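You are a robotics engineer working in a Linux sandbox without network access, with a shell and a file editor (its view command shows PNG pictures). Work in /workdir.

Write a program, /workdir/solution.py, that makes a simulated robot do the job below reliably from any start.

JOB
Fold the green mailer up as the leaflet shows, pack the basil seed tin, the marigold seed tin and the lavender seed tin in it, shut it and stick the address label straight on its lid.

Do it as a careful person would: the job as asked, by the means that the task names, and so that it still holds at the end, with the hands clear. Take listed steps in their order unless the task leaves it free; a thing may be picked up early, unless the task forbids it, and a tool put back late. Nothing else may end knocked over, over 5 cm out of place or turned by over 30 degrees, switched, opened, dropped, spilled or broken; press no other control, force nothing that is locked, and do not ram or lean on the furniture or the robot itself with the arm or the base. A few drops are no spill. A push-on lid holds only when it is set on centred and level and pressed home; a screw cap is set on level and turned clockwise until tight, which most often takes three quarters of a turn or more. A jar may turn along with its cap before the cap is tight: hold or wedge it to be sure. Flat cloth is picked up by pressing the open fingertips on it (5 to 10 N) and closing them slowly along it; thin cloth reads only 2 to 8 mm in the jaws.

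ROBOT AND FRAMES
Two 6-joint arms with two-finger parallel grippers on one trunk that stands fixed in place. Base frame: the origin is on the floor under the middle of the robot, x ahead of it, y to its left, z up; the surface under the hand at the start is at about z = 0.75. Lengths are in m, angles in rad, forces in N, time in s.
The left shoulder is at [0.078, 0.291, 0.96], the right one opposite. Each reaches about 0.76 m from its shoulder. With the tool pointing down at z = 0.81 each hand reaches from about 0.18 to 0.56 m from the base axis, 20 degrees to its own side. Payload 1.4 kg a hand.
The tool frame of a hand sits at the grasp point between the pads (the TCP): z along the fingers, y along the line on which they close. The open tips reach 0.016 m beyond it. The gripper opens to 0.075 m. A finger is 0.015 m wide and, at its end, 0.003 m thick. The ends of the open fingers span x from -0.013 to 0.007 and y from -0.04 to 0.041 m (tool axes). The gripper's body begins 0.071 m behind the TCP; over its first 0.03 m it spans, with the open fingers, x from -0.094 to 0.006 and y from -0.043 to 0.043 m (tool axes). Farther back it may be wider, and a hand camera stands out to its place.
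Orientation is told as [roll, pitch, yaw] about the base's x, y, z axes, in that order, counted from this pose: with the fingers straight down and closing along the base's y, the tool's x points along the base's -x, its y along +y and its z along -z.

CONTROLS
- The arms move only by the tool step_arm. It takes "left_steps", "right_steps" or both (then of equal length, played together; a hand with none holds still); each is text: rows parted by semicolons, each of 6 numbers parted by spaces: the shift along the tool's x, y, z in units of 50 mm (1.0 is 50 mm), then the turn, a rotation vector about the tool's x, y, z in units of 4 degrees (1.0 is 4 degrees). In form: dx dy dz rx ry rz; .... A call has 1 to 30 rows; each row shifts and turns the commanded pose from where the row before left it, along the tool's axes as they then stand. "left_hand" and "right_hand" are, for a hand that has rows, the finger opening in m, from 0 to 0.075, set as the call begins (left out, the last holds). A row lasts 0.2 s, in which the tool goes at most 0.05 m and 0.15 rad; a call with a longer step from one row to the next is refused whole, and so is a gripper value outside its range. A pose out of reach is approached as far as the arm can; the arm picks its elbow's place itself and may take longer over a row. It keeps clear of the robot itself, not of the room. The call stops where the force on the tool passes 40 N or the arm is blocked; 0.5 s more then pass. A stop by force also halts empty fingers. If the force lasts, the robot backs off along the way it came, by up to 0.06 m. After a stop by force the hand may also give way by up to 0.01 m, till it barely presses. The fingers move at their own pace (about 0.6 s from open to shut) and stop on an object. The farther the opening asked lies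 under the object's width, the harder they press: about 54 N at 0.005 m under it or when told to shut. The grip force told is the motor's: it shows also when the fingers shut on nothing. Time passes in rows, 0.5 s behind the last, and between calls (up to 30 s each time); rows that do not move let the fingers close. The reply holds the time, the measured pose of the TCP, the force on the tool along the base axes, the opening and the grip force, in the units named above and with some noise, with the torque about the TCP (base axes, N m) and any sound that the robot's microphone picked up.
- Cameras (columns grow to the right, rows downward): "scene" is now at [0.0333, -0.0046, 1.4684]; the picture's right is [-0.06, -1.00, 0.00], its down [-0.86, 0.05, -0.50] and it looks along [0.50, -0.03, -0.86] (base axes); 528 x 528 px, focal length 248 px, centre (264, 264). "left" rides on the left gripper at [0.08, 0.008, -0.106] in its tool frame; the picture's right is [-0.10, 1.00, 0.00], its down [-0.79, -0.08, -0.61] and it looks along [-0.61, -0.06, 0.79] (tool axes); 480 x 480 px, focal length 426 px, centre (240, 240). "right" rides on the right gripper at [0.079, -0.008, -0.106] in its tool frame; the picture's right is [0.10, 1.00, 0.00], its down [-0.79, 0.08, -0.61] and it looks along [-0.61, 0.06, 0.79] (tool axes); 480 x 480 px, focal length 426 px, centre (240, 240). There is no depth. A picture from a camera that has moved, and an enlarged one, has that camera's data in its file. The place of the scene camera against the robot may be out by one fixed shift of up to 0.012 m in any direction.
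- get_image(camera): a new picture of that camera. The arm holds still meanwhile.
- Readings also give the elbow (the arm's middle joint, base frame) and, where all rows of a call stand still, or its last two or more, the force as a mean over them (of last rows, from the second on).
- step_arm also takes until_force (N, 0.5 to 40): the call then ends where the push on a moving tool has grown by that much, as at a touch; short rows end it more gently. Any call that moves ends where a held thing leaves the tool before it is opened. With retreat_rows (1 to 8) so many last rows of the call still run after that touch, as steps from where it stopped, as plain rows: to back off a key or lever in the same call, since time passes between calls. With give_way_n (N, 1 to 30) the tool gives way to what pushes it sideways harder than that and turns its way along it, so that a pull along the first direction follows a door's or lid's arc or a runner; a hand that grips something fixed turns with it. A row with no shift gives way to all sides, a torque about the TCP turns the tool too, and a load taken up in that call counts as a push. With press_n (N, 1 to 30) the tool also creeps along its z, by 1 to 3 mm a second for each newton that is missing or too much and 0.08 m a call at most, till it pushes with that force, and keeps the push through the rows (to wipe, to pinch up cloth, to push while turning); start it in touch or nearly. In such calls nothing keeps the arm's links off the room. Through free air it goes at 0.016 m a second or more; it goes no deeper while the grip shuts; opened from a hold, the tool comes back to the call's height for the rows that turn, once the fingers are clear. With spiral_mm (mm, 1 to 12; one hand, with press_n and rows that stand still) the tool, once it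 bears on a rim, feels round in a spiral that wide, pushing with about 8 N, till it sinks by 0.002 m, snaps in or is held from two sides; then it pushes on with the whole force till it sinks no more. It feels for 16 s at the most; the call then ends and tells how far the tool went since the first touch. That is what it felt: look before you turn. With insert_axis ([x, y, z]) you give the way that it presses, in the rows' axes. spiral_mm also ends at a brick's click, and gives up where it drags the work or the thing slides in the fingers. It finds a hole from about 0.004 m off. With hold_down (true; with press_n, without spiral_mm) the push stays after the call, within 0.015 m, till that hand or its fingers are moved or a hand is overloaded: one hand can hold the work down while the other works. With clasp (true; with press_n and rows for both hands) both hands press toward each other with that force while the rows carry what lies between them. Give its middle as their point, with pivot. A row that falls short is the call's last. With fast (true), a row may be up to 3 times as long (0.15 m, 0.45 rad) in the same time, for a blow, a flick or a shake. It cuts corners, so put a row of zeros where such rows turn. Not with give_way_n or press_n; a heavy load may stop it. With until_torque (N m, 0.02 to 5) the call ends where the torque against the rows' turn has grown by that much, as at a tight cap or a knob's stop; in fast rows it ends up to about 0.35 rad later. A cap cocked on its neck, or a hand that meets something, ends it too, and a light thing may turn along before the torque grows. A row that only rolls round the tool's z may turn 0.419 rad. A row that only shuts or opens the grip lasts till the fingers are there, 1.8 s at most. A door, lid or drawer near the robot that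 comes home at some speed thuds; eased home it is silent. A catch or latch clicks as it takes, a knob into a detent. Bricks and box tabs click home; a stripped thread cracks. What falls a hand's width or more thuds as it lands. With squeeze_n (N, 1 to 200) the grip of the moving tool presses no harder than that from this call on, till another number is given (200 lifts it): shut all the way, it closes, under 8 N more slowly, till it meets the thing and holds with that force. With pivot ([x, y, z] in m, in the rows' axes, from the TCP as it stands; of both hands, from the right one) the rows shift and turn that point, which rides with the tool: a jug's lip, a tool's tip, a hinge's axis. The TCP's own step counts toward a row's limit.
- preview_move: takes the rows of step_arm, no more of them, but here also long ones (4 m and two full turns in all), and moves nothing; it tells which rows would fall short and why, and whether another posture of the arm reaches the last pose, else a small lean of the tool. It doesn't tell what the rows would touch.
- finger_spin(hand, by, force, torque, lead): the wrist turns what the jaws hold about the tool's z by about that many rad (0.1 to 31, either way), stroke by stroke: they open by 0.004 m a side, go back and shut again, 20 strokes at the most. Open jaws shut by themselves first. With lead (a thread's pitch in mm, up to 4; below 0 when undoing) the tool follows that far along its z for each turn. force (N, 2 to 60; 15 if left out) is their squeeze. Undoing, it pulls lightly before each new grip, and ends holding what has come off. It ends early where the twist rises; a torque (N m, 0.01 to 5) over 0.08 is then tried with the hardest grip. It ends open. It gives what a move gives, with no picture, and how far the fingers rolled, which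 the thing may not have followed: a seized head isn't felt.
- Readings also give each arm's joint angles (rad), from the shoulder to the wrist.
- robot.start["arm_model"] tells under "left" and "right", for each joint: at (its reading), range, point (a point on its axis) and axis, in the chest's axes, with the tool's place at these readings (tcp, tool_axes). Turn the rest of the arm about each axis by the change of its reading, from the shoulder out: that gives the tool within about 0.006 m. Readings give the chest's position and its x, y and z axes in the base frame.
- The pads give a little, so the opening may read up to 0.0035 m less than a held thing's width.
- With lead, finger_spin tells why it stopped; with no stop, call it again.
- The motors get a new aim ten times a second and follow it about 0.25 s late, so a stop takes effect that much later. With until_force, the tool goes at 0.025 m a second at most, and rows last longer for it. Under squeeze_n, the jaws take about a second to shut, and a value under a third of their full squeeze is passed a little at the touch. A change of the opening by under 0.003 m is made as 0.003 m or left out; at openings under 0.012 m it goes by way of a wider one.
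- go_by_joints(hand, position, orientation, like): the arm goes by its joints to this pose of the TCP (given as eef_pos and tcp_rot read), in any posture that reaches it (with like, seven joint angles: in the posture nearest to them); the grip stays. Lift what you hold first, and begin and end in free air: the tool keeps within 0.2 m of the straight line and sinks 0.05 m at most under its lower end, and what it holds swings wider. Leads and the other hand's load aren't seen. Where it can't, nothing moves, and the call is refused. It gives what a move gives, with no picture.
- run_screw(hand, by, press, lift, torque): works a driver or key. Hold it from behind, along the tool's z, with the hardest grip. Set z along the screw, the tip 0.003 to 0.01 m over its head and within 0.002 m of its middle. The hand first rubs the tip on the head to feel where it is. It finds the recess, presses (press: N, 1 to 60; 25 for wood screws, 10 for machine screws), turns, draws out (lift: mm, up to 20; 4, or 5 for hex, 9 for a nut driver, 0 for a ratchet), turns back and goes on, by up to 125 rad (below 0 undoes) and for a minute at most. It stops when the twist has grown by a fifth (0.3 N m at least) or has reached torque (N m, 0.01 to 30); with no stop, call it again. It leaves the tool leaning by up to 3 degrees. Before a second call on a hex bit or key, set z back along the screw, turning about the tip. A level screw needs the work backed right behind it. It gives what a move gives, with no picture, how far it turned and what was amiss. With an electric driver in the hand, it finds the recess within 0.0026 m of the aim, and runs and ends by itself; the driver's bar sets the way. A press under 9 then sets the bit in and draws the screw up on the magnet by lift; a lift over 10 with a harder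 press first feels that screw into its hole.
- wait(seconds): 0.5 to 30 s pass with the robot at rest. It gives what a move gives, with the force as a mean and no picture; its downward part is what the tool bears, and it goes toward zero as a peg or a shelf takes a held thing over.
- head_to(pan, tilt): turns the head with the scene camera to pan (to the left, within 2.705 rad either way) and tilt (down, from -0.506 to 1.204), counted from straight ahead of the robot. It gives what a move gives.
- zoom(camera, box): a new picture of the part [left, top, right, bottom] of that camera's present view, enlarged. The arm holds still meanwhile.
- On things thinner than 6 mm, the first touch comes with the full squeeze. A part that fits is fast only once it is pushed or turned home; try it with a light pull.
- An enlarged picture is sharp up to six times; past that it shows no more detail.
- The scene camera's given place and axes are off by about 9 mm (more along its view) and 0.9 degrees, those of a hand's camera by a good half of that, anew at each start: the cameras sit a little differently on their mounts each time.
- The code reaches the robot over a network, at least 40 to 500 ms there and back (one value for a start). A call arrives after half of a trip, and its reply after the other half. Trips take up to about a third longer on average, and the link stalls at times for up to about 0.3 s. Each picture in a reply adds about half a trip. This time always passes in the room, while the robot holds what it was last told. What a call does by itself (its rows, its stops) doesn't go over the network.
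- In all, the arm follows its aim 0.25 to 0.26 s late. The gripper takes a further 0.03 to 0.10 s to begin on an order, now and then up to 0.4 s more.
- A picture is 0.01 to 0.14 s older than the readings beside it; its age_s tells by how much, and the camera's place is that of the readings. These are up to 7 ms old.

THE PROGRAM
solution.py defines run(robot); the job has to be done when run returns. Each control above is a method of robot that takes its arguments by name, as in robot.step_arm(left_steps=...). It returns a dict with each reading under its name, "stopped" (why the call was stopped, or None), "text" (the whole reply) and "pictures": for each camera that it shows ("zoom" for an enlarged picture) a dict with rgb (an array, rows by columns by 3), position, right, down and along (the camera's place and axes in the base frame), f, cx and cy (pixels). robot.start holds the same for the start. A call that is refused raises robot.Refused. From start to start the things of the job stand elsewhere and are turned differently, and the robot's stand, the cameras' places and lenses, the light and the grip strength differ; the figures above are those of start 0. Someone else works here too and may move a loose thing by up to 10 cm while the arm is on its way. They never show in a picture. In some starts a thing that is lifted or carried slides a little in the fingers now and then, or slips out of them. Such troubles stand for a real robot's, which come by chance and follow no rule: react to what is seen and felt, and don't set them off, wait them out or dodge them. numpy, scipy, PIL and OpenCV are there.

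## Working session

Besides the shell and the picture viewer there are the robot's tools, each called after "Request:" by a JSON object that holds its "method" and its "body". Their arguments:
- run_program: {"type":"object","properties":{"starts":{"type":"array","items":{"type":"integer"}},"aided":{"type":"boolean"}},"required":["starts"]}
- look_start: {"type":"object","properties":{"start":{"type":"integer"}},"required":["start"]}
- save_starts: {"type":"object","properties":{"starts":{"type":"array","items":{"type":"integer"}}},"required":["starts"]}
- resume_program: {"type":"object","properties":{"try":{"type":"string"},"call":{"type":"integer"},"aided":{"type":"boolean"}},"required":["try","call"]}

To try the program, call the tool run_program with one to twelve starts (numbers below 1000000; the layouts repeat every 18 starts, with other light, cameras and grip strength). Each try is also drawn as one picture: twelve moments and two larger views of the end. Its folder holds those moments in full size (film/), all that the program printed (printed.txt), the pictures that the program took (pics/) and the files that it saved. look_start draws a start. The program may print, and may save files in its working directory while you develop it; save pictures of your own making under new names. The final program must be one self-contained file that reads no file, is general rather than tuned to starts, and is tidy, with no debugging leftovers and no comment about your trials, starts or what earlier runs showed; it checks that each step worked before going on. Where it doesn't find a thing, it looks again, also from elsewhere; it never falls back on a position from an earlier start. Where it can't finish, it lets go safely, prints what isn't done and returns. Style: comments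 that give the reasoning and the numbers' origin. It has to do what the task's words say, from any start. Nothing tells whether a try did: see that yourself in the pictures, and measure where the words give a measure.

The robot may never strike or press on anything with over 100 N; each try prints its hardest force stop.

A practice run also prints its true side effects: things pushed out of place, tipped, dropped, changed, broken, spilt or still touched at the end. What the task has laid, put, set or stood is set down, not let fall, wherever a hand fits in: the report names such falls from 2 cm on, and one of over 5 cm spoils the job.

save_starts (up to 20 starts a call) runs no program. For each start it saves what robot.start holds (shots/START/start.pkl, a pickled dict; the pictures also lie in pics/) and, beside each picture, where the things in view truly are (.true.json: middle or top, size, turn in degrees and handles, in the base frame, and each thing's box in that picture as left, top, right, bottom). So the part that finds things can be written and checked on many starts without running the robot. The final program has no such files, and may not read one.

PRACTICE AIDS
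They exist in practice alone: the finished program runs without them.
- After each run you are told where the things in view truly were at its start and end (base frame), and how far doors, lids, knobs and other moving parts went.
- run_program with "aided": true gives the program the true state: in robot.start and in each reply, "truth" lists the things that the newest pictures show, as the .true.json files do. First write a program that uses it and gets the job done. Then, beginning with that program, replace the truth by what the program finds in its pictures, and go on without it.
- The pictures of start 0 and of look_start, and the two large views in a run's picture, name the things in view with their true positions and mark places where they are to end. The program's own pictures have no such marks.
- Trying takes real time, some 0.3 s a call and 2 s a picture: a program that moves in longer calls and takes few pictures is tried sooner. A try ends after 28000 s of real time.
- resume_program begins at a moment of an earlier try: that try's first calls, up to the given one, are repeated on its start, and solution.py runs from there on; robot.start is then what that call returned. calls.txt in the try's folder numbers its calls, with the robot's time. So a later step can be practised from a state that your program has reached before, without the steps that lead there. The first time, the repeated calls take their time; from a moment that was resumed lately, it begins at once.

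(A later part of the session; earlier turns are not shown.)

```bash
cd /workdir && cat src/e_job.py
```

```text
# ---------------------------------------------------------------- the job

MAX_TRIES = 6  # for each step
CARD = .6, 4  # card reads about 1.5 in the jaws, and empty jaws read 0


class Moved(Exception):
    """The mailer has been put elsewhere for a step, which has to begin with a new look."""


class Worker(Watcher):
    """Moves in the box frame."""

    def go(self, side, goal, width=None):
        self.travel(side, self.frame @ goal, self.blocks(), width)

    def to(self, side, *goals, **options):
        self.move({side: [self.frame @ goal for goal in goals]}, **options)

    def force_to(self, side, goals, limit, **options):
        self.follow({side: [self.frame @ goal for goal in goals]}, limit, **options)

    def at(self, side):
        return inverse(self.frame) @ self.hands[side].wanted

    def reach(self, side, goal):
        """Along the fingers to a pose close to something: the last of the way slowly."""
        self.to(side, goal @ back_off(12))
        self.settle(side, rounds=2)
        self.to(side, goal, step=4, keep=True)

    def lift_off(self, side, height=70):
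        self.press(side, 0 * Z, rows=3)
        self.to(side, shift(0, 0, height) @ self.at(side))

    def let_go_floor(self, side):
        self.press(side, 0 * Z, rows=3)
        self.to(side, shift(0, 0, 15) @ self.at(side) @ back_off(65))

    def set_down(self, side, goal, width, force, above=65):
        """Puts the fingertips on the card and presses."""
        self.go(side, shift(0, 0, above) @ goal, width)
        if not self.hands[-side].push.any():
            self.glance()
        self.to(side, shift(0, 0, 7) @ goal)
        self.settle(side)
        self.to(side, goal, step=4, keep=True)
        self.press(side, -force * Z)

    def hold(self, role, above=65):
        self.set_down(role.side, role.tip, 0, role.force, above)

    def floor_holds(self, side, force):
        return holds(side, [(side * 25, 0, 2), (side * 50, 0, 2)], force, self.angles)

    def pinch(self, side, what):
        self.grip(side, 0)
        log(self, 'pinched', side)  #D
        if not CARD[0] < self.hands[side].width < CARD[1]:
            raise Trouble(f"the jaws did not get hold of the {what}")

    def place_for(self, *parts):
        """The best team for each part of a step. If the arms lack room, the mailer is moved instead."""
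        placer, now = Placer(self.arms, self.things.values(), self.edge, self.angles), place_of(self.frame)
        rating, chosen = placer.cast(parts, now)
        if rating > (.6 if self.moves < 2 else .25 if self.moves < 4 else 0):
            say('place', now.round(), '%.2f' % rating)  #D
            return chosen
        goal, best = placer.best(parts, now)
        say('place', now.round(), '%.2f' % rating, goal.round(), '%.2f' % best)  #D
        if rating > .6 * best:
            return chosen
        if not best or self.moves > 7:
            raise Trouble("there is no place on the table at which the arms reach")
        by_wall = self.angles["front"] > 60 and not lid_down(self.angles)
        try:
            way, team = placer.way(now, goal, (wall_grips if by_wall else drag_grips)(self.angles))
        except Trouble:
            if chosen:
                return chosen
            raise
        (self.carry if by_wall else self.drag)(box_frame(*way.T), *team)
        raise Moved

    def best_way(self, side, ways, width, thing):
        """ways holds lists of poses (base frame) for taking something off a thing; the key of the one with the most room."""
        placer = Placer(self.arms, [self.things[name] for name in self.things if name != thing], self.edge, self.angles)
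        roles = [Role(side, [(inverse(self.frame) @ tip, width) for tip in poses], how=key) for key, poses in ways.items()]
        rating, chosen = placer.cast([alone(*roles)], place_of(self.frame))
        say('way %.2f' % rating, chosen and chosen[0][0].how)  #D
        if not chosen:
            raise Trouble(f"the {NAME[side]} hand does not reach the {thing}")
        return chosen[0][0].how

    def drag(self, frames, *team):
        """Pressed fingertips take the card along. They creep on it by about 1 mm a second, so the way is
        made briskly, and the soft arms are helped by a level push as great as the table's friction."""
        for role in team:
            self.hold(role, above=40)
        goals = self.joint_goals({role.side: [frame @ role.tip for frame in frames[:0:-3][::-1]] for role in team}, 9)
        for first in [*range(0, len(goals[RIGHT]), 4), -1]:
            runs, pushes = {side: run[first:][:4] for side, run in goals.items()}, {}
            for role in team:
                hand = self.hands[role.side]
                ahead, j = (hand.arm.tip(runs[role.side][-1]) - hand.tip)[:3, 3] * (1, 1, 0), hand.arm.jacobian(hand.q)[0][:3]
                # A hand that has fallen behind is pushed harder, and relieved of the load that its lag adds.
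                spring = np.linalg.solve(j / STIFFNESS @ j.T, hand.lag * (1, 1, 0))
                pushes[role.side] = role.force * (.55 * ahead / max(np.linalg.norm(ahead), 6) - Z) + .6 * spring * (1, 1, -1)
            self.play(runs, pushes=pushes)
            say('    ', first, *[(self.hands[s].lag[:2].round(), self.hands[s].force[2].round()) for s in goals])  #D
        self.frame = frames[-1]
        log(self, 'slid', RIGHT, LEFT)  #D
        self.play({side: run[-1:] * 3 for side, run in goals.items()}, pushes={side: 0 * Z for side in goals})
        self.move({side: shift(0, 0, 40) @ self.hands[side].wanted for side in goals})
        self.park(RIGHT, LEFT)

    def carry(self, frames, role):
        """Held by its front wall and lifted a little, the mailer slides on its far end and nothing digs in."""
        side, ((tip, width), (before, _)) = role.side, role.poses
        self.go(side, before, width)
        self.glance()
        self.to(side, tip)
        self.settle(side)
        self.pinch(side, "front wall")
        self.follow({side: [frame @ shift(0, 0, 4) @ tip for frame in frames[1:]]}, 6, step=12, rows=5, free=Z)
        self.frame = frames[-1]
        self.to(side, tip, keep=True)
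        self.settle(side, within=2)
        log(self, 'slid', side)  #D
        self.grip(side, width)
        self.to(side, before)
        self.park(side)

    def pry(self, side, edge, times=1):
        """Each time leaves more of a bend. The finger with the greater load stays put, and that has to be
        the heel. If the jaws fall shut, how far the heel slid tells how to lean the hand next time."""
        hand, first = self.hands[side], edge.first_tilt
        for _ in range(8):
            self.set_down(side, edge.pry(first), edge.span + 6, PRY_FORCE, above=25)
            before = hand.tip[:3, 3]
            self.grip(side, 0, squeeze=12)
            slid = (hand.tip[:3, 3] - before) @ self.frame[:3, :3] @ edge.outward + (edge.span + 6 - hand.width) / 2
            log(self, 'squeezed %.1f slid %.1f' % (first, slid), side)  #D
            self.to(side, *[edge.pry(first + tilt) for tilt in (1, 2, 3, 4, 5, 6, 8)], keep=True)
            if hand.width > 28:
                self.to(side, edge.pry(first + 30), step=7, keep=True)
                self.call("wait", seconds=1.5)
            if hand.width > 28:
                times -= 1
            elif CARD[0] < hand.width < CARD[1]:
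                times = 0  # the flap has shot up between the jaws
            else:
                first += .8 if slid > 10 else -.8
            log(self, 'pried', side)  #D
            self.press(side, 0 * Z, rows=3)
            self.to(side, shift(0, 0, 25) @ self.at(side), widths={side: edge.span + 12}, step=4)
            log(self, 'pry rest', side)  #D
            if not times:
                return
        raise Trouble("the edge of a flap could not be pried up")

    def get_under(self, side, edge):
        """Feels for the table beside the pried edge, then slides a fingertip just above it under the edge."""
        self.go(side, edge.lift(-9, 35), edge.opening)
        self.to(side, edge.lift(-9, 6))
        self.settle(side)
        self.to(side, edge.lift(-9, -2), step=4, keep=True)
        z = float(np.clip(-self.hands[side].lag[2], -1, 6))
        log(self, 'touch z=%.1f' % z, side)  #D
        self.to(side, edge.lift(-9, z), keep=True)
        self.force_to(side, [edge.lift(4, z)], 4, step=4, free=Z)
        self.settle(side, free=Z)
        log(self, 'under', side)  #D


class Job(Worker):
    def __init__(self, robot):
        super().__init__(robot)
        self.tries, self.moves, self.wing_bends = Counter(), 0, {}
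        self.in_jaws, self.laid, self.rubbed = None, False, False  # of the label; in_jaws is the grip on it

    def fold_front(self):
        workers = [edge.role(side, (edge.lift(-9, 0), 40), (front_arc(edge, 90), 40), (front_arc(edge, 150), 40))
                   for edge in FRONT_EDGES for side in (LEFT, RIGHT) if side * edge.point[0] > 0]
        holders = [role for side in (RIGHT, LEFT) for role in holds(side, [(side * 60, 20, 2)], 16, {"front": 150})]
        (worker, holder), = self.place_for(teams(workers, holders))
        side, edge, angle = worker.side, worker.how, self.angles["front"]
        say('   ', NAME[side], edge.point, edge.upright.round(2), edge.slope, 'holder', holder.tip[:3, 2].round(2), holder.tip[:3, 0].round(2))  #D
        self.hold(holder)
        if angle < 14:
            self.pry(side, edge, 2 if angle < 9 else 1)
        if angle < 30:
            self.get_under(side, edge)
        else:
            self.go(side, front_arc(edge, angle - 20) @ back_off(50), edge.opening)
            self.reach(side, front_arc(edge, angle - 20))
        self.force_to(side, [front_arc(edge, a) for a in np.arange(149, max(10, angle - 20), -5)[::-1]], 12)
        self.settle(side, 12)
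        snap(self, 'set', side, -side)  #D
        self.call("wait", seconds=10)
        self.to(side, *[front_arc(edge, a) for a in range(130, 69, -10)])
        self.to(side, shift(0, -10, 50) @ self.at(side))
        self.angles["front"] = 86
        self.lift_off(-side)
        self.park(side, -side)

    def take_flat_lid(self):
        """One finger lifts tuck, lid and back wall from below, until the jaws can slide on over the tuck."""
        def rim(angles):
            return apply(panel_poses(angles)["tuck"], edge.point)

        def lifted(more, deep, width=40):
            # The lid's crease yields 0.72 as much as the wall's.
            _, y, z = rim({"back": back + more, "lid": lid + .72 * more, "tuck": max(self.angles["tuck"], 14)})
            tip = edge.lift(edge.point[1] - y, z)
            return tip @ shift(0, np.sign(tip[1, 1]) * (40 - width) / 2, deep)

        edge, back, lid = TUCK_EDGE, self.angles["back"], self.angles["lid"]
        height, most = rim(self.angles)[2], (45 - back - lid) / 1.72
        if most < 2:
            grasp = lid_grasp(back, lid)
            wide = shift(*(rim(self.angles) - rim({**self.angles, "tuck": 0})) / 2) @ grasp
            self.go(RIGHT, wide @ back_off(80), 56)
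            self.to(RIGHT, wide, grasp)
            return self.pinch(RIGHT, "lid")
        if height < 9:
            self.pry(RIGHT, edge)
        first = 2 if height < 35 else -3
        if height < 35:
            self.get_under(RIGHT, edge)
        else:
            self.go(RIGHT, lifted(first, -40), edge.opening)
        self.force_to(RIGHT, [lifted(more, 12) for more in np.linspace(first, most, 5)], 4, step=12, rows=3)
        snap(self, 'lifted', RIGHT, LEFT, at=(0, 120, 60))  #D
        self.to(RIGHT, lifted(most, 58), step=8)
        self.settle(RIGHT)
        self.to(RIGHT, lifted(most, 58, 10), widths={RIGHT: 12}, step=6)
        self.pinch(RIGHT, "lid")

    def fold_back(self):
        worker = TUCK_EDGE.role(RIGHT, (TUCK_EDGE.lift(-9, 0), 40), (lid_grasp(30, 22), 40), (lid_grasp(150, -80), 2))
        (_, holder), = self.place_for(teams([worker], holds(LEFT, [(x, -17, 2) for x in (0, -40, 40)], 16, {"front": 88, "back": 150, "lid": -80})))
        self.hold(holder)
        self.take_flat_lid()
        # Pulled straight, back wall and lid tell how far from the floor's crease the jaws hold.
        x = self.at(RIGHT)[0, 3]
        self.force_to(RIGHT, [lid_grasp(60, 0, x)], 6, step=10)
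        self.press(RIGHT, self.frame[:3, :3] @ (0, 3, 5))
        held = inverse(self.frame) @ self.hands[RIGHT].tip
        y = FLOOR_Y + np.hypot(held[1, 3] - FLOOR_Y, held[2, 3] - MID)
        say('felt', x, y)  #D
        self.press(RIGHT, 0 * Z, rows=2)

        def holding(*keys):
            return [lid_grasp(back, lid, x, y) for back, lid in along(keys, 6)]

        keys = [(60, 0), (110, -48), (150, -80)]
        self.force_to(RIGHT, holding(*keys), 12, step=10)
        self.settle(RIGHT, 12)
        log(self, 'set', RIGHT, LEFT)  #D
        self.call("wait", seconds=10)
        self.to(RIGHT, *holding(keys[-1], (88, -38)))
        log(self, 'back', RIGHT)  #D
        self.grip(RIGHT, 40)
        self.to(RIGHT, self.at(RIGHT) @ back_off(75))
        self.angles.update(back=84, lid=-41, tuck=8)
        self.lift_off(LEFT)
        self.park(RIGHT, LEFT)

    def fold_ear(self, side, wall):
        def sweep(first, last):
            return [ear_push(side, wall, a, self.angles[wall]) for a in np.linspace(first, last, 2 + int(abs(last - first) / 10))]

        now = self.angles[wall + " ear", side]
        poses = sweep(min(now, 60) - 21, 155)
        # The leaning fingers have to pass behind an ear that is bent back.
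        poses[0] = shift(0, np.sign(PANELS[wall][1][1]) * max(0, -10 - now) / 2, 0) @ poses[0]
        worker = Role(side, [(tip, 0) for tip in (poses[0] @ back_off(65), *poses[::6], poses[-1])])
        (_, holder), = self.place_for(teams([worker], self.floor_holds(-side, 12)))
        self.hold(holder)
        self.go(side, poses[0] @ back_off(65), 0)
        self.reach(side, poses[0])
        # The joints turn back here, which upsets the height; that is set right before the tips touch.
        self.to(side, poses[1], step=4, keep=True)
        self.settle(side)
        log(self, 'behind', side)  #D
        self.force_to(side, poses[2:], 6, rows=3)
        self.settle(side, 6)
        log(self, 'ear', side)  #D
        self.call("wait", seconds=10)
        self.to(side, *[shift(0, 0, 13 - tip[2, 3]) @ tip for tip in sweep(145, 65)])
        self.to(side, self.at(side) @ back_off(55))
        self.angles[wall + " ear", side] = 88
        self.lift_off(-side)
        self.park(side, -side)

    def stand_wall(self, side, wall, seconds=.5):
        now = self.angles[wall]
        self.go(side, ear_grasp(side, wall, now) @ back_off(45), 36)
        self.reach(side, ear_grasp(side, wall, now))
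        self.pinch(side, "ear")
        self.force_to(side, [ear_grasp(side, wall, a) for a in np.linspace(now, 94, 5)], 6)
        self.settle(side, 6)
        self.call("wait", seconds=seconds)
        log(self, 'stood', side)  #D
        self.grip(side, 30)
< truncated lines 309-456 >
...o(side, poses[0] @ back_off(45))
        self.reach(side, poses[0])
        log(self, 'behind', side, -side)  #D
        self.force_to(side, poses[1:], 6, rows=3)
        self.settle(side, 6)
        snap(self, 'wing', side, -side, at=(0, 40, 100))  #D
        self.call("wait", seconds=10)
        self.wing_bends[side] = bend
        self.to(side, *sweep(bend - 10, 60))
        self.to(side, self.at(side) @ back_off(45))
        self.angles.update({("wing", side): 88}, lid=-12, tuck=6)
        self.press(-side, 0 * Z, rows=3)
        self.grip(-side, 55)
        self.to(-side, self.at(-side) @ back_off(55))
        self.park(side, -side)

    def fold_tuck(self, side):
        """Bent no more than this, the tuck rests near 72 and so will press on the front wall and keep the lid shut."""
        keys = [(90, 0), (105, 40), (135, 85), (160, 123)]
        self.place_for(self.lid_team(side, 20, *[tuck_grasp(side, 20, *key) for key in keys[2:]]))
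        self.take_lid(side, 20)
        self.force_to(side, [tuck_grasp(side, 20, *key) for key in along(keys, 3)], 6, step=10, rows=3)
        self.settle(side, 6)
        snap(self, 'tuck', side, -side, at=(0, 40, 100))  #D
        self.call("wait", seconds=10)
        self.to(side, *[tuck_grasp(side, 20, *key) for key in along([keys[-1], (131, 72)], 4)])
        self.grip(side, 35)
        self.to(side, self.at(side) @ back_off(50))
        self.angles.update(lid=-41, tuck=72)
        self.lift_off(-side, 40)
        self.park(side, -side)

    def find_tin(self, name):
        """A tin that is not on the tray may have been moved, or have slipped out on its way."""
        def find(picture, point):
            foot = find_tins(picture, self.tray[:3, 3], 90, TRAY_FLOOR).get(name)
            on_tray = foot is not None and np.abs(apply(inverse(self.tray), foot)[:2]).max() < TRAY_SIDE / 2
            return foot if on_tray else find_tins(picture, point, 170, 0).get(name)

        return self.seek(name + " tin", find, 190, np.linspace(self.tray[:3, 3], self.frame[:3, 3], 3))

    def holds_tin(self):
        return 2 * TIN_RADIUS - 6 < self.hands[LEFT].width < 2 * TIN_RADIUS + 2

    def put_tin(self, place):
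        self.move({LEFT: shift(0, 0, 22) @ place})
        self.settle(LEFT)
        self.move({LEFT: shift(0, 0, -2) @ place}, step=5, keep=True)
        self.grip(LEFT, 50)
        self.move({LEFT: shift(0, 0, 70) @ place}, keep=True)

    def pack_tin(self, name):
        hand, place = self.hands[LEFT], TIN_PLACES[name]
        self.place_for(alone(Role(LEFT, [(shift(0, 0, z) @ tip, 50) for tip in TIN_PLACES.values() for z in (0, 75)])))
        foot = self.find_tin(name)
        grasps = {a: tin_grasp(foot, apply(turn(Z, a), unit([*(hand.arm.foot - foot[:2]), 0]))) for a in (0, 30, -30, 60, -60, 90, -90)}
        grasp = grasps[self.best_way(LEFT, {a: [tip, shift(0, 0, 55) @ tip] for a, tip in grasps.items()}, 64, "tray")]
        self.travel(LEFT, shift(0, 0, 50) @ grasp, self.blocks(), 64)
        tinlog(self, 'over', name)  #D
        self.confirm(name + " tin", foot, find_tins(self.hand_picture(LEFT)[0], foot, 15, foot[2] - TABLE_Z, .18).values())
        self.move({LEFT: shift(0, 0, 20) @ grasp})
        self.settle(LEFT)
        self.move({LEFT: grasp}, step=6, keep=True)
        self.grip(LEFT, 0, squeeze=25)
        tinlog(self, 'tin', name)  #D
        try:
            self.move({LEFT: shift(0, 0, 55) @ grasp})
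            if self.holds_tin():
                self.go(LEFT, shift(0, 0, 75) @ place)
                self.glance()
        except Trouble:
            if self.holds_tin():
                self.travel(LEFT, shift(0, 0, 55) @ grasp, self.blocks())
                self.put_tin(grasp)
            raise
        if not self.holds_tin():
            raise Trouble("the tin is not in the jaws")
        tinlog(self, 'above', name)  #D
        self.put_tin(self.frame @ place)
        self.packed.add(name)
        tinlog(self, 'left', name)  #D
        self.park(LEFT)

    def shut_parts(self, side):
        first = shift(0, 20, 0) @ lid_push(side, self.opened, 72, 0)
        held = [first @ back_off(62), first, lid_push(side, 90, 72, 0), lid_push(side, 50, 72, -8), lid_push(side, *wedge(50, 130))]
        holding = ridge_hold(-side, -30)
        return ([(Role(side, [(tip, 60) for tip in held]), Role(-side, [(holding, 0), (shift(0, 0, 8) @ holding @ back_off(70), 0)], 14))],
                alone(Role(side, [(lid_push(side, *key), key[1]) for key in ((0, 60, 0), wedge(19, 130))], 12)))

    def shut(self, side):
        def through(*keys):
            for key in keys:
                self.force_to(side, [lid_push(side, *key)], 4, step=5, rows=6, widths={side: key[1]})
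                log(self, str(np.round(key)), side)  #D
                if np.linalg.norm(self.hands[side].lag) > 14 or self.hands[side].width > key[1] + 7:
                    raise Trouble("the lid did not follow")

        # The open mailer is the easier to move, so the place has to suit the label as well.
        self.place_for(*self.shut_parts(side), *self.label_parts())
        # After a try that has missed, the lid rests lower, and the other hand would be in a wing's way.
        low = min(50, self.opened - 4)
        if low == 50:
            self.set_down(-side, ridge_hold(-side, -30), 0, 14, above=40)
        poses = [lid_push(side, opened, 72, np.interp(opened, [34, 54, 75], [12, -8, 0])) for opened in np.linspace(self.opened, low + 4, 10)]
        self.go(side, shift(0, 20, 0) @ poses[0] @ back_off(62), 72)
        self.to(side, shift(0, 20, 0) @ poses[0], *poses)
        self.grip(side, 72, squeeze=10)
        # The card slides a little out of the jaws, which leaves the tuck up to 17 degrees short; it clears the front wall from 105 on.
        through((low + 3, 62, 40 - low), (low + 2, 52, 40 - low), *[wedge(low, tuck) for tuck in (80, 98, 115, 130)])
        snap(self, 'wedge', side, -side, at=(0, 0, 70), half=130)  #D
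        if low == 50:
            self.press(-side, 0 * Z, rows=3)
            self.to(-side, shift(0, 0, 8) @ self.at(-side), shift(0, 0, 8) @ self.at(-side) @ back_off(70))
        through(*[wedge(opened, 130) for opened in (42, 34, 26, 19) if opened < low])
        snap(self, 'in', side, at=(0, 0, 70), half=130)  #D
        through(wedge(19, 106), (18, 42, 18), (15, 52, 6), (8, 60, 0), (0, 60, 0))
        self.press(side, -12 * Z)
        log(self, 'pressed', side)  #D
        self.grip(side, 60)
        self.stroke_off(side)
        self.park(side, -side)

    def stroke_off(self, side):
        """The tuck holds by friction alone. A finger that drags backward as it leaves lets the lid spring up, so it goes forward."""
        self.to(side, shift(0, -6, 1) @ self.at(side), step=1.3, pushes={side: 0 * Z})
        self.to(side, shift(0, -8, 50) @ self.at(side), step=8)
        self.angles.update(lid=90, tuck=90)

    def dab_part(self):
        return alone(Role(LEFT, [(lid_touch(LEFT, 0, y), 0) for y in (40, -40)], 9))

    def press_lid(self, ys=(-40,)):
        """Presses on points of the label's middle line. Rubbing would drag the mailer along."""
        self.place_for(self.dab_part())
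        self.go(LEFT, shift(0, 0, 60) @ lid_touch(LEFT, 0, ys[0]), 0)
        self.glance()
        for y in ys:
            self.to(LEFT, shift(0, 0, 15) @ lid_touch(LEFT, 0, y), lid_touch(LEFT, 0, y), step=8)
            self.press(LEFT, -9 * Z)
            log(self, 'dab', LEFT)  #D
            if y != ys[-1]:
                self.lift_off(LEFT, 15)
        self.stroke_off(LEFT)
        self.park(LEFT)

    def label_grip(self):
        return self.best_way(RIGHT, {grip: label_peel(self.label, grip) for grip in LABEL_GRIPS}, 30, "feeder")

    def label_parts(self):
        grip = self.in_jaws or self.label_grip()
        first, last = label_lay(45, grip), label_lay(3, grip)
        layer = Role(RIGHT, [(first, 2), (last, 2), (last @ back_off(50), 12)])
        return [(layer, Role(LEFT, [(lid_touch(LEFT, 0, 12), 0)], 10))], self.dab_part()

    def peel_label(self):
        def find(picture, point):
            return find_label(picture, point, 100, point[2])

        self.note(None, self.seek("label", find, 120, [self.label[:3, 3]]))
        grip, middle = self.label_grip(), self.label[:3, 3]
        before, grasp, *lifting = label_peel(self.label, grip)
        self.travel(RIGHT, before, self.blocks(), 30)
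        lablog(self, 'before')  #D
        seen = find_label(self.hand_picture(RIGHT)[0], middle, 65, middle[2])
        self.confirm("label", middle, [seen[:3, 3]] if seen is not None and gap(seen, self.label)[1] < 6 else [])
        self.move({RIGHT: grasp @ back_off(12)})
        self.settle(RIGHT)
        self.move({RIGHT: grasp}, step=6, keep=True)
        self.grip(RIGHT, 0)
        log(self, 'label pinched', RIGHT)  #D
        self.in_jaws = grip
        self.move({RIGHT: lifting}, step=8)
        lablog(self, 'lifted %s' % (grip,))  #D
        # The label is too thin to show in the jaws' reading.
        self.go(RIGHT, shift(0, 0, 50) @ label_lay(47, grip))
        if find(self.zoom(middle, 120), middle) is not None:
            self.in_jaws = None
            raise Trouble("the label has stayed on its feeder")
        self.peeled = True

    def stick_label(self):
        """The label's far end is put on the lid first, and the rest is lowered onto it."""
        def laid(slope):
            return label_lay(slope, grip)

        if self.in_jaws:
            self.go(RIGHT, shift(0, 0, 50) @ label_lay(47, self.in_jaws))
        else:
            self.place_for(*self.label_parts())
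            self.peel_label()
        grip = self.in_jaws
        lablog(self, 'above')  #D
        self.glance()
        self.to(RIGHT, shift(0, 0, 15) @ laid(47))
        self.settle(RIGHT)
        lablog(self, 'close')  #D
        self.in_jaws, self.laid = None, True
        for slope in (47, 35, 22, 14, 9):
            self.to(RIGHT, laid(slope), step=5, keep=True)
            self.settle(RIGHT, 2, rounds=1)
        lablog(self, 'laid')  #D
        # The glue clings to the lower finger, so the other hand holds the label down while it is drawn out.
        self.go(LEFT, shift(0, 0, 40) @ lid_touch(LEFT, 0, 12), 0)
        self.reach(LEFT, lid_touch(LEFT, 0, 12))
        self.press(LEFT, -10 * Z)
        self.grip(RIGHT, 14)
        self.to(RIGHT, *[shift(0, -way, .3 * way) @ laid(9) for way in (8, 20, 40)], step=6)
        self.to(RIGHT, self.at(RIGHT) @ back_off(40))
        lablog(self, 'drawn')  #D
        self.lift_off(LEFT, 40)
        self.park(RIGHT, LEFT)

    def rub_label(self):
        self.press_lid(range(40, -41, -16))
        self.rubbed = True
        lablog(self, 'done')  #D

    def duties(self):
        """The steps in the leaflet's order: what is to be done, whether it is, and the method with its arguments.
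        Angles are seen to within a few degrees, so the finest limits ease with each try."""
        angles, tries = self.angles, self.tries
        for wall, step, newest in (("front", self.fold_front, angles["back"] < 20), ("back", self.fold_back, angles["front ear", RIGHT] < 20)):
            sides = [side for side in (RIGHT, LEFT) if angles[wall + " ear", side] > 60]
            if sides:
                yield f"stand up the {wall} wall", angles[wall] > 64, self.raise_wall, sides[-1], wall
            else:
                yield f"fold up the {wall} wall", angles[wall] > (72 if newest else 55), step
        for side in (RIGHT, LEFT):
            for wall in ("front", "back"):
                what = f"fold in the {NAME[side]} {wall} ear"
                yield what, angles[wall + " ear", side] > 77 - 2 * tries[what], self.fold_ear, side, wall
        for side in (RIGHT, LEFT):
            roll = angles["top", side] + angles["inner", side]
            yield f"crease the {NAME[side]} inner wall", roll > 65, self.crease_roll, side
            yield f"roll over the {NAME[side]} side wall", roll > 172, self.fold_side, side
        for side in (LEFT, RIGHT):
            what = f"fold in the {NAME[side]} wing"
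            yield what, tuck_folded(angles) or angles["wing", side] > 91 - 2 * tries[what], self.fold_wing, side
        yield "fold in the tuck", tuck_folded(angles), self.fold_tuck, RIGHT
        for name in TIN_PLACES:
            yield f"pack the {name} tin", name in self.packed, self.pack_tin, name
        yield "shut the lid", self.opened < 25 and angles["tuck"] > 90 - 10 * tries["shut the lid"], self.shut, LEFT
        yield "press the lid home", self.opened < 4 + 2 * tries["press the lid home"], self.press_lid
        yield "stick on the label", self.laid, self.stick_label
        yield "press the label flat on the lid", self.rubbed and self.on_lid is not None, self.rub_label

    def withdraw(self):
        """Lets go of all but the label, and backs out the way the fingers went in. A hand that holds the mailer down goes last."""
        for side, hand in sorted(self.hands.items(), key=lambda item: np.linalg.norm(item[1].push)):
            if np.abs(hand.q - PARKED).max() < .1:
                continue
            widths = {} if side == RIGHT and self.in_jaws else {side: min(hand.width + 12, 75)}
            with suppress(Trouble):
                self.play({side: [hand.q] * 4}, widths, {side: 0 * Z}, squeeze_n=200)
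            for up, back in ((10, 55), (45, 0)):
                with suppress(Trouble):
                    self.move({side: shift(0, 0, up) @ hand.tip @ back_off(back)})
        self.park(RIGHT, LEFT)

    def work(self):
        """Does the first step that is not done, looks at what came of it, and so on."""
        while True:
            self.look()
            what, _, step, *arguments = next((duty for duty in self.duties() if not duty[1]), (None, None, None))
            if not what:
                return
            if self.tries[what] == MAX_TRIES:
                raise Trouble(f"could not {what}")
            begin(self, what)  #D
            try:
                step(*arguments)
            except Moved:
                self.moves += 1
                continue
            except Trouble as trouble:
                print(f"While trying to {what}: {trouble}")
                log(self, 'TROUBLE %s' % trouble, RIGHT, LEFT)  #D
                self.withdraw()
            self.tries[what] += 1
            self.moves = 0

    def give_up(self):
        self.withdraw()
        if self.in_jaws:
            before, grasp, *lifting = label_peel(self.label, self.in_jaws)
            self.travel(RIGHT, lifting[-1], self.blocks())
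            self.move({RIGHT: lifting[::-1] + [grasp]}, step=8)
            self.in_jaws = None
            self.withdraw()


def run(robot):
    job = Job(robot)
    try:
        job.survey()
        job.work()
    except Trouble as trouble:
        print(f"Stopped: {trouble}. Not done:", "; ".join(duty[0] for duty in job.duties() if not duty[1]))
        with suppress(Trouble):
            job.give_up()
```

```bash
cd /workdir && sed -n 305,460p src/e_job.py
```

```text
        self.settle(side, 6)
        self.call("wait", seconds=seconds)
        log(self, 'stood', side)  #D
        self.grip(side, 30)
        self.to(side, self.at(side) @ back_off(45))
        self.angles[wall] = 88
        log(self, 'left', side)  #D

    def raise_wall(self, side, wall):
        """Once an ear is folded in, its wall can't be bent past upright; one that has sunk is stood up by that ear."""
        worker = Role(side, [(ear_grasp(side, wall, a) @ back_off(way), 36) for a in (self.angles[wall], 94) for way in (0, 45)])
        (_, holder), = self.place_for(teams([worker], self.floor_holds(-side, 12)))
        self.hold(holder)
        self.stand_wall(side, wall, 10)
        self.lift_off(-side)

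    def place_for_side(self, side):
        """The roles of the other hand: on the floor while the wall is rolled, and farther off while it is pressed home."""
        roller = side_edge(side).role(side, (rim_push(side, 9, 6, 9), 0), (face_push(side, 160), 0), (inner_grasp(side, 60, 45), 0),
                                      (straddle(side, 10, 44, 36, 74), 74), (straddle(side, 90, 18, 0, 7), 7))
        presser = Role(side, [(ridge_press(side, swing, 30), 58) for swing in (82, 0)], 24)
        far = [Role(-side, [(ridge_hold(-side), 0)], 10)] if self.angles["outer", -side] > 80 else holds(-side, [(-side * 125, 0, 2)], 10, self.angles)
        return [team[1] for team in self.place_for(teams([roller], self.floor_holds(-side, 18)), teams([presser], far))]

    def crease_roll(self, side):
        self.hold(self.place_for_side(side)[0])
        if self.angles["top", side] + self.angles["inner", side] < 15:
            self.pry(side, side_edge(side))
        beside = rim_push(side, 9, 6, 9)
        self.go(side, shift(0, 0, 35) @ beside, 0)
        self.to(side, shift(0, 0, 6) @ beside)
        self.settle(side)
        self.to(side, shift(0, 0, -5) @ beside, step=4, keep=True)
        z = float(np.clip(-3 - self.hands[side].lag[2], -3, 3))
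        log(self, 'touch z=%.1f' % z, side)  #D
        self.to(side, shift(0, 0, z) @ beside, keep=True)
        self.force_to(side, [shift(0, 0, z) @ rim_push(side, 9, 6)], 4, step=4, free=Z)
        self.press(side, -4 * side * self.frame[:3, 0])
        self.force_to(side, [rim_push(side, roll, 6) for roll in range(15, 51, 7)], 8)
        log(self, 'r50', side)  #D
        # From 60 degrees on the rim can slide up the finger, which is then safe from slipping over it.
        self.force_to(side, [rim_push(side, *key) for key in along([(50, 6), (62, 9), (80, 20)], 2)], 8, step=5)
        log(self, 'r78', side)  #D
        self.force_to(side, [face_push(side, roll) for roll in (105, 116, 127, 138, 149, 160)], 8, rows=3, pushes={side: 0 * Z})
        log(self, 'r160', side)  #D
        self.call("wait", seconds=10)
        self.to(side, *[face_push(side, roll) for roll in range(145, 69, -15)])
        self.to(side, self.at(side) @ back_off(45))
        self.angles["inner", side] = 87
        log(self, 'released', side)  #D
        self.lift_off(-side)
        self.park(side, -side)

    def lift_outer_wall(self, side):
        self.go(side, inner_grasp(side, 0, 86) @ back_off(45), 36)
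        self.reach(side, inner_grasp(side, 0, 86))
        self.pinch(side, "inner wall")
        self.force_to(side, [inner_grasp(side, *key) for key in along([(0, 86), (60, 45)], 7)], 6, rows=3)
        log(self, 'lifted', side)  #D
        self.call("wait", seconds=6)
        self.to(side, *[inner_grasp(side, *key) for key in along([(60, 45), (28, 78)], 4)])
        self.grip(side, 30)
        self.to(side, self.at(side) @ back_off(40))
        self.angles.update({("outer", side): 32, ("inner", side): 78})
        log(self, 'let go', side)  #D

    def close_side(self, side):
        first = shift(side * 8, 0, 0) @ straddle(side, 18, 40, 36, 74)
        self.go(side, first @ back_off(60), 74)
        self.reach(side, first)
        self.force_to(side, [straddle(side, outer, 37, 36, 74) for outer in range(20, 91, 10)], 6, rows=3)
        log(self, 'upright', side)  #D
        for key in along([(37, 36, 74), (37, 36, 56), (35, 25, 42), (26, 16, 36), (24, 7, 24), (24, 0, 7)], 2):
            self.force_to(side, [straddle(side, 90, *key)], 8, step=4, rows=3, widths={side: key[2]})
        self.grip(side, 0)
        log(self, 'squeezed', side, -side)  #D
        self.angles.update({(name, side): 90 for name in ("outer", "top", "inner", "front ear", "back ear")}, front=89, back=89, lid=-44)

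    def press_home(self, side, holder):
        self.press(side, -4 * Z)
        self.let_go_floor(-side)
        self.hold(holder, above=40)
        log(self, 'far hold', -side)  #D
        for width in (14, 28, 43, 58):
            self.force_to(side, [ridge_press(side, 0, 34, width)], 5, step=4, rows=4, widths={side: width}, pushes={side: 0 * Z})
        log(self, 'opened', side)  #D
        self.force_to(side, [ridge_press(side, swing, 35) for swing in (20, 40, 60, 82)], 5, rows=3)
        outward = 3 * side * self.frame[:3, 0]
        self.press(side, outward)
        snap(self, 'swung', side, at=(side * 90, 0, 30), half=120)  #D
        self.click_home(side)

    def click_home(self, side):
        outward = 3 * side * self.frame[:3, 0]
        self.clicks = 0
        self.to(side, ridge_press(side, 82, 26), step=3, keep=True)
        with suppress(Trouble):  # the jolt of a click may stop the call; the next look tells whether the wall holds
            for force in (12, 20, 26, 32):
                if self.clicks < 2:
                    self.press(side, outward - force * Z)
                    log(self, 'f%d' % force, side)  #D
        self.lift_off(side, 50)
        self.lift_off(-side, 50)
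        self.park(side, -side)

    def fold_side(self, side):
        near, far = self.place_for_side(side)
        self.hold(near)
        for wall in ("front", "back"):
            if self.angles[wall] < 84:
                self.stand_wall(side, wall)
        if self.angles["outer", side] < 22:
            self.lift_outer_wall(side)
        self.close_side(side)
        self.press_home(side, far)

    @property
    def opened(self):
        return 180 - self.angles["back"] - self.angles["lid"]

    def lid_team(self, side, out, *more):
        first = over_tuck(side, out, self.opened, 0)
        taker = Role(side, [(tip, 60) for tip in (first @ back_off(55), first, tuck_grasp(side, out))] + [(tip, 2) for tip in more])
        return [(taker, Role(-side, [(ridge_hold(-side, -22), 0)], 14))]

    def take_lid(self, side, out):
        """One hand holds the tray down, the other pulls the lid upright and pinches its tuck."""
        poses = [over_tuck(side, out, opened, self.angles["tuck"]) for opened in np.linspace(self.opened, 90, 5)]
        self.set_down(-side, ridge_hold(-side, -22), 0, 14, above=40)
        self.go(side, poses[0] @ back_off(55), 60)
        self.to(side, *poses, tuck_grasp(side, out))
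        self.settle(side)
        self.pinch(side, "lid")
        self.settle(side, within=2)
        snap(self, 'lid', side, -side, at=(0, 40, 100))  #D
        self.angles["lid"], self.angles["tuck"] = 90 - self.angles["back"], 0

    def fold_wing(self, side):
        def sweep(first, last):
            return [wing_push(side, a) for a in np.linspace(first, last, 2 + int(abs(last - first) / 10))]

        # A crease keeps about 0.64 of any further bend. To pass between side wall and tuck, a wing has to rest at 88 to 96.
        now = self.angles["wing", side]
        bend = min(172, self.wing_bends[side] + (92.5 - now) / .64) if side in self.wing_bends and now > 60 else 158
        poses = sweep(min(now, 85) - 28, bend)
        pusher = Role(side, [(tip, 0) for tip in (poses[0] @ back_off(45), *poses[::6], poses[-1])])
        self.place_for(self.lid_team(-side, 42), [(pusher, Role(-side, [(tuck_grasp(-side, 42), 2)]))])
        self.take_lid(-side, 42)
        self.press(-side, -6 * Z)
        self.settle(-side, 6, within=2, free=Z)  # the lid tends to bow backward under this push
        self.lift_off(side, 25)
        self.go(side, poses[0] @ back_off(45))
        self.reach(side, poses[0])
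        log(self, 'behind', side, -side)  #D
        self.force_to(side, poses[1:], 6, rows=3)
        self.settle(side, 6)
```

```bash
cd /workdir && cat src/d_moves.py
```

```text
# ---------------------------------------------------------------- the hands' poses, in the box frame

PARKED = np.array([-.8, -.2, 1.95, 1.15, 1.57, 0])  # joints: drawn back and swung out of the scene camera's view


def lean(right, back):
    """Direction from the fingertips to the wrist of a hand that leans by so many degrees."""
    return unit([np.tan(np.radians(right)), np.tan(np.radians(back)), 1])


def back_off(distance):
    return shift(0, 0, -distance)


def touching(point, back, camera, finger=None, width=0):
    """Pose that has at point the camera-side corner of the fingertip which lies toward finger."""
    axes = hand_pose((0, 0, 0), back, camera)
    across = 0 if finger is None else np.sign(axes[:3, 1] @ finger) * width / 2
    return shift(*(point - apply(axes, (6, across, 0)))) @ axes


def along(keys, parts):
    keys = np.array(keys, float)
    return [a + (b - a) * f for a, b in zip(keys, keys[1:]) for f in np.linspace(0, 1, parts + 1)[1:]]


def holds(side, spots, force, *states, leans=(14, 25, 36), twists=(0, -45, 45, -90, 90)):
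    """Shut fingers that press on one of the spots, leaning any way that clears the card in these states."""
    card, roles = Obstacles([panel for angles in states for panel in mailer_blocks(np.eye(4), angles, spots[0][2] + 6)]), []
    for slope in leans:
        for heading, twist in grid(range(0, 360, 30), twists if slope < 30 else twists[:3]):
            back, camera = (cos(heading) * sin(slope), sin(heading) * sin(slope), cos(slope)), (cos(heading + twist), sin(heading + twist), 0)
            roles += [Role(side, [(touching(np.array(spot), back, np.array(camera)), 0)], force) for spot in spots]
    return [role for role in roles if card.distance(role.balls[:, :3], role.balls[:, 3]) > 3]


def drag_grips(angles):
    """Both hands on the shut lid, or on the flat blank and so far apart that they turn it without slipping."""
    if lid_down(angles):
        return teams(*[holds(side, [(side * 62, 0, 51)], 9, leans=(12, 22), twists=(0, -90, 90)) for side in (RIGHT, LEFT)], 20)
    spots = [(110, 0, 2), (160, 0, 2), (95, 168, 2), (30, 230, 2)]
    rights, lefts = (holds(side, [(side * x, y, z) for x, y, z in spots], 9, angles, leans=(12,), twists=(0, -90, 90)) for side in (RIGHT, LEFT))
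    return [(a, b) for a in rights for b in lefts if np.linalg.norm((a.tip - b.tip)[:3, 3]) > 210]


def wall_grips(angles):
    """Pinches on the front wall, beside its thumb notch and clear of the lid."""
    wall, lid = panel_poses(angles)["front"], Obstacles(mailer_blocks(np.eye(4), angles, WALL + 8))
    tips = [wall @ hand_pose((x, -FLOOR_Y - 25, MID), (sin(out * camera), -cos(out), 0), camera * X)
            for out in (15, 0, 35, -15) for camera in (1, -1) for x in (-35, 35)]
    roles = [Role(side, [(tip, 30), (tip @ back_off(40), 30)]) for tip in tips for side in (RIGHT, LEFT)]
    return alone(*[role for role in roles if lid.distance(role.balls[:, :3], role.balls[:, 3]) > 8])


class Edge:
    """The free edge of a flat flap. A fingertip is too blunt to get under it. So one finger presses on
    the card behind the crease, the other squeezes against the edge and lifts it by friction as the
    hand tilts; the crease keeps enough of that bend for a fingertip."""
    opening = 40

    def __init__(self, point, outward, span, camera, camera_lean, slope=30, first_tilt=-1.8):
        self.point, self.outward, self.span, self.camera, self.slope = np.array(point, float), outward, span, camera, slope
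        self.upright, self.first_tilt = Z + camera * np.tan(np.radians(camera_lean)), first_tilt

    def pry(self, tilt):
        # Turned by 4 degrees so that the fingertip's lowest corner meets the edge first.
        heel = self.point - self.span * self.outward + 2 * Z
        flat = touching(heel, self.upright, self.camera, -self.outward, self.span + 6)
        return turn(cross(self.outward, Z), tilt, heel) @ turn(cross(self.outward, self.camera), 4, heel) @ flat

    def lift(self, inward, z):
        """The hand leans outward by its slope, and the outer fingertip is so far within the flat edge."""
        back = self.upright + self.outward * np.tan(np.radians(self.slope))
        return touching(self.point - inward * self.outward + z * Z, back, self.camera, self.outward, self.opening)

    def role(self, side, *poses):
        return Role(side, [(self.pry(0), self.span + 6), (self.pry(28), self.span), *poses], PRY_FORCE, self)


PRY_FORCE = 18
FRONT_EDGES = [Edge((x, -103, 0), -Y, 62, camera * X, camera_lean, slope)
               for slope in (30, 20) for camera_lean in (16, 28, 5) for x in (-70, 70, -40, 40) for camera in (1, -1)]
# The back wall is folded with the lid pointing to the right: the robot is then toward +x.
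TUCK_EDGE = Edge((0, 253.3, 0), Y, 62, X, 10, 35, -2.6)


def side_edge(side):
    return Edge((side * 188.5, -22, 0), side * X, 58, -Y, 14)


def front_arc(edge, angle):
    radius = np.interp(angle, [10, 60], [45, 38])
    return edge.lift(WALL - radius * cos(angle), 1 + radius * sin(angle))


def lid_grasp(back, lid, x=-15, y=TUCK_Y - 11):
    """The jaws reach over the tuck onto the lid and hold both as one flat piece."""
    return panel_poses({"back": back, "lid": lid})["lid"] @ hand_pose((x, y, MID), (sin(9), cos(9), 0), X)


def ear_push(side, wall, angle, wall_angle):
    """Shut fingers on the outside of an ear of the "front" or "back" wall. A push high up would tip the
    wall inward and jam the ear on the card below it, so the tips begin low and rise. Later they sink
    again, and their drag keeps the wall from being pushed outward."""
    out, end = np.interp(angle, [20, 80], [38, 34]), -1 if wall == "front" else 1
    ear = panel_poses({wall: wall_angle, (wall + " ear", side): angle})[wall + " ear", side]
    x, y, _ = apply(ear, (side * (EAR_X + out), end * (FLOOR_Y + 14), -5))
    at = x, y, np.interp(angle, [0, 55, 150], [11, 25, 15])
    if wall == "front":
        return hand_pose(at, lean(side * 42, np.interp(angle, [10, 150], [-18, 7])), side * X)
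    # Held sideways, the hand clears the lid's wing.
    return hand_pose(at, lean(side * np.interp(angle, [40, 120], [42, 28]), np.interp(angle, [10, 150], [4, -33])), -Y)


def ear_grasp(side, wall, wall_angle):
    """Pinch from above on an ear that is folded in."""
    _, crease, axis, _ = PANELS[wall]
    end = np.sign(crease[1])
    return turn(axis, wall_angle - 90, crease) @ hand_pose((side * EAR_X, end * (FLOOR_Y - 27), 28), lean(0, -12 - 8 * end), -Y)


def inner_wall(side, outer, roll):
    """roll is the angle of the inner wall against the outer one; the narrow top takes little of it."""
    return panel_poses({("outer", side): outer, ("top", side): roll / 8, ("inner", side): roll * 7 / 8})["inner", side]


def on_inner_wall(side, outer, roll, depth):
    return apply(inner_wall(side, outer, roll), (side * (188.5 - depth), -12, 0))


def rim_push(side, roll, overlap, off=0):
    """Shut, upright fingers with the inner wall's rim on their back, so much above the tip. Pushed
    edgewise like this, the inner wall rises and the outer wall stays flat."""
    return touching(on_inner_wall(side, 0, roll, 0) + (side * (3.5 + off), 0, -overlap), lean(0, -14), -Y)


def face_push(side, roll):
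    return touching(on_inner_wall(side, 0, roll, 19), lean(side * 25, -14), -Y, -side * X, 6)


def inner_grasp(side, outer, roll):
    return inner_wall(side, outer, roll) @ hand_pose((side * 166.5, -6, MID), (side * cos(14), -sin(14), 0), -Y)


def straddle(side, outer, height, slope, width):
    """The outer finger's tip on the outer wall, height from its crease; the other finger is over the box."""
    at = apply(turn(-side * Y, outer, (side * FLOOR_X, 0, MID)), (side * (FLOOR_X + height), -12, 0))
    return touching(at, lean(side * slope, -14), -Y, side * X, width)


def ridge_press(side, swing, height, width=58):
    """The inner finger keeps the rolled wall shut with its straight edge, while the open hand swings
    round it by so many degrees until the other finger stands over the wall's ridge."""
    back = lean(side * np.interp(swing, [0, 80], [0, -4]), np.interp(swing, [0, 60], [-14, -28]))
    return touching(np.array([side * 80.5, -18, height]), back, (side * sin(swing), -cos(swing), 0), (-side, -1, 0), width)


def ridge_hold(side, y=0):
    """The sloping side of the shut fingers lies on a finished side wall, the hand well outside the box."""
    return hand_pose((side * 87, y, 52), lean(side * 34, 0), (-side * cos(35), -sin(35), 0)) @ shift(13, 0, 9)


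def lid_poses(opened, tuck=0):
    """The panels with the tray finished and the lid opened by so many degrees; 90 is upright."""
    return panel_poses({"back": 90, "lid": 90 - opened, "tuck": tuck})


def tuck_grasp(side, out, opened=90, tuck=0):
    """Pinch over the tuck's rim; the hand leans out to its own side by so many degrees."""
    return lid_poses(opened, tuck)["tuck"] @ hand_pose((side * (out - 10), TUCK_Y + 19, MID), (side * sin(out), cos(out), 0), side * X)


def over_tuck(side, out, opened, tuck):
    """The open jaws stand upright over the tuck's rim, the back finger the nearer to it."""
    rim, upright = (apply(lid_poses(*angles)["tuck"], TUCK_EDGE.point) for angles in ((opened, tuck), (90, 0)))
    return shift(*(rim - upright + (opened - 90) * np.array([0, -.3, .1]))) @ tuck_grasp(side, out)


def wing_push(side, angle):
    """Shut fingers on the outside of a wing of the upright lid."""
    wing = panel_poses({"back": 90, ("wing", side): angle})["wing", side]
    at = apply(wing, (side * (WING_X + np.interp(angle, [20, 80], [26, 29])), LID_Y + 60, -5))
    return hand_pose(at, lean(side * 52, np.interp(angle, [0, 150], [8, -35])), side * X)


def lid_push(side, opened, width, forward):
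    """The back finger is on the lid's outside, 27 from the tuck's crease, or hooks that crease while
    the lid leans back. The hand leans forward by so many degrees."""
    lid = lid_poses(opened)["lid"]
    at = apply(lid, (side * 10, TUCK_Y - 27, 0)) if opened < 90 else apply(lid, (side * 10, TUCK_Y, 0)) - 25 * Z
    return touching(at, lean(side * 22, -forward), side * X, Y, width)


def wedge(opened, tuck):
    """The arguments of lid_push that put the front fingertip on the tuck, as far from the crease."""
    return opened, 54 * cos(tuck / 2) + 2, tuck / 2 - opened


def tin_grasp(foot, toward):
    """Pinch on a tin that stands at foot; the hand leans 25 degrees toward its camera's side."""
    return hand_pose(np.add(foot, 6 * Z), Z + np.tan(np.radians(25)) * np.array(toward), np.array(toward))


# The first tin goes to the back, the others in front of it on either side: 7 apart and clear of the wings.
TIN_PLACES = {"basil": tin_grasp((0, 20, 2), -Y), "marigold": tin_grasp((43, -5, 2), -X),
              "lavender": tin_grasp((-43, -5, 2), (-cos(20), -sin(20), 0))}


# The leaflet has the label 20 right of the lid's middle, its long side from front to back.
LABEL_HALF = np.array([30, 47.5, 0])
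LABEL_AT = np.array([20, .5, 51])
LABEL_GRIPS = [(40, 1, 0), (45, 1, 0), (40, 1, 10), (45, 1, 10), (40, 1, 20)]  # pitch, camera and swing, the best first


def label_pinch(tip, ahead, pitch, camera, swing):
    """The jaws on the end of a label that runs toward ahead. They slope by pitch and are swung in their
    own plane; camera is 1 to have the camera on the left."""
    return hand_pose(tip, Z * sin(pitch) - ahead * cos(pitch), camera * cross(Z, ahead)) @ turn(Y, swing)


def label_peel(label, grip):
    """The way to the free end of the label on its feeder, the grasp, and the way up and back that peels it off."""
    ahead = label[:3, 0]
    grasp = label_pinch(apply(label, (-32, 0, 2)), ahead, *grip)
    return [grasp @ back_off(60)] + [shift(*(up * Z - back * ahead)) @ grasp for back, up in ((0, 0), (4, 20), (22, 50), (35, 110))]


def label_lay(slope, grip, free=80):
    """The label's far end is on the lid, and its free length rises to the jaws at this slope."""
    return label_pinch(LABEL_AT + (0, LABEL_HALF[1] - free * cos(slope), free * sin(slope)), Y, *grip)


def lid_touch(side, x, y, out=25, back=0):
    return touching(LABEL_AT + (x, y, 0), lean(side * out, back), side * X)
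```

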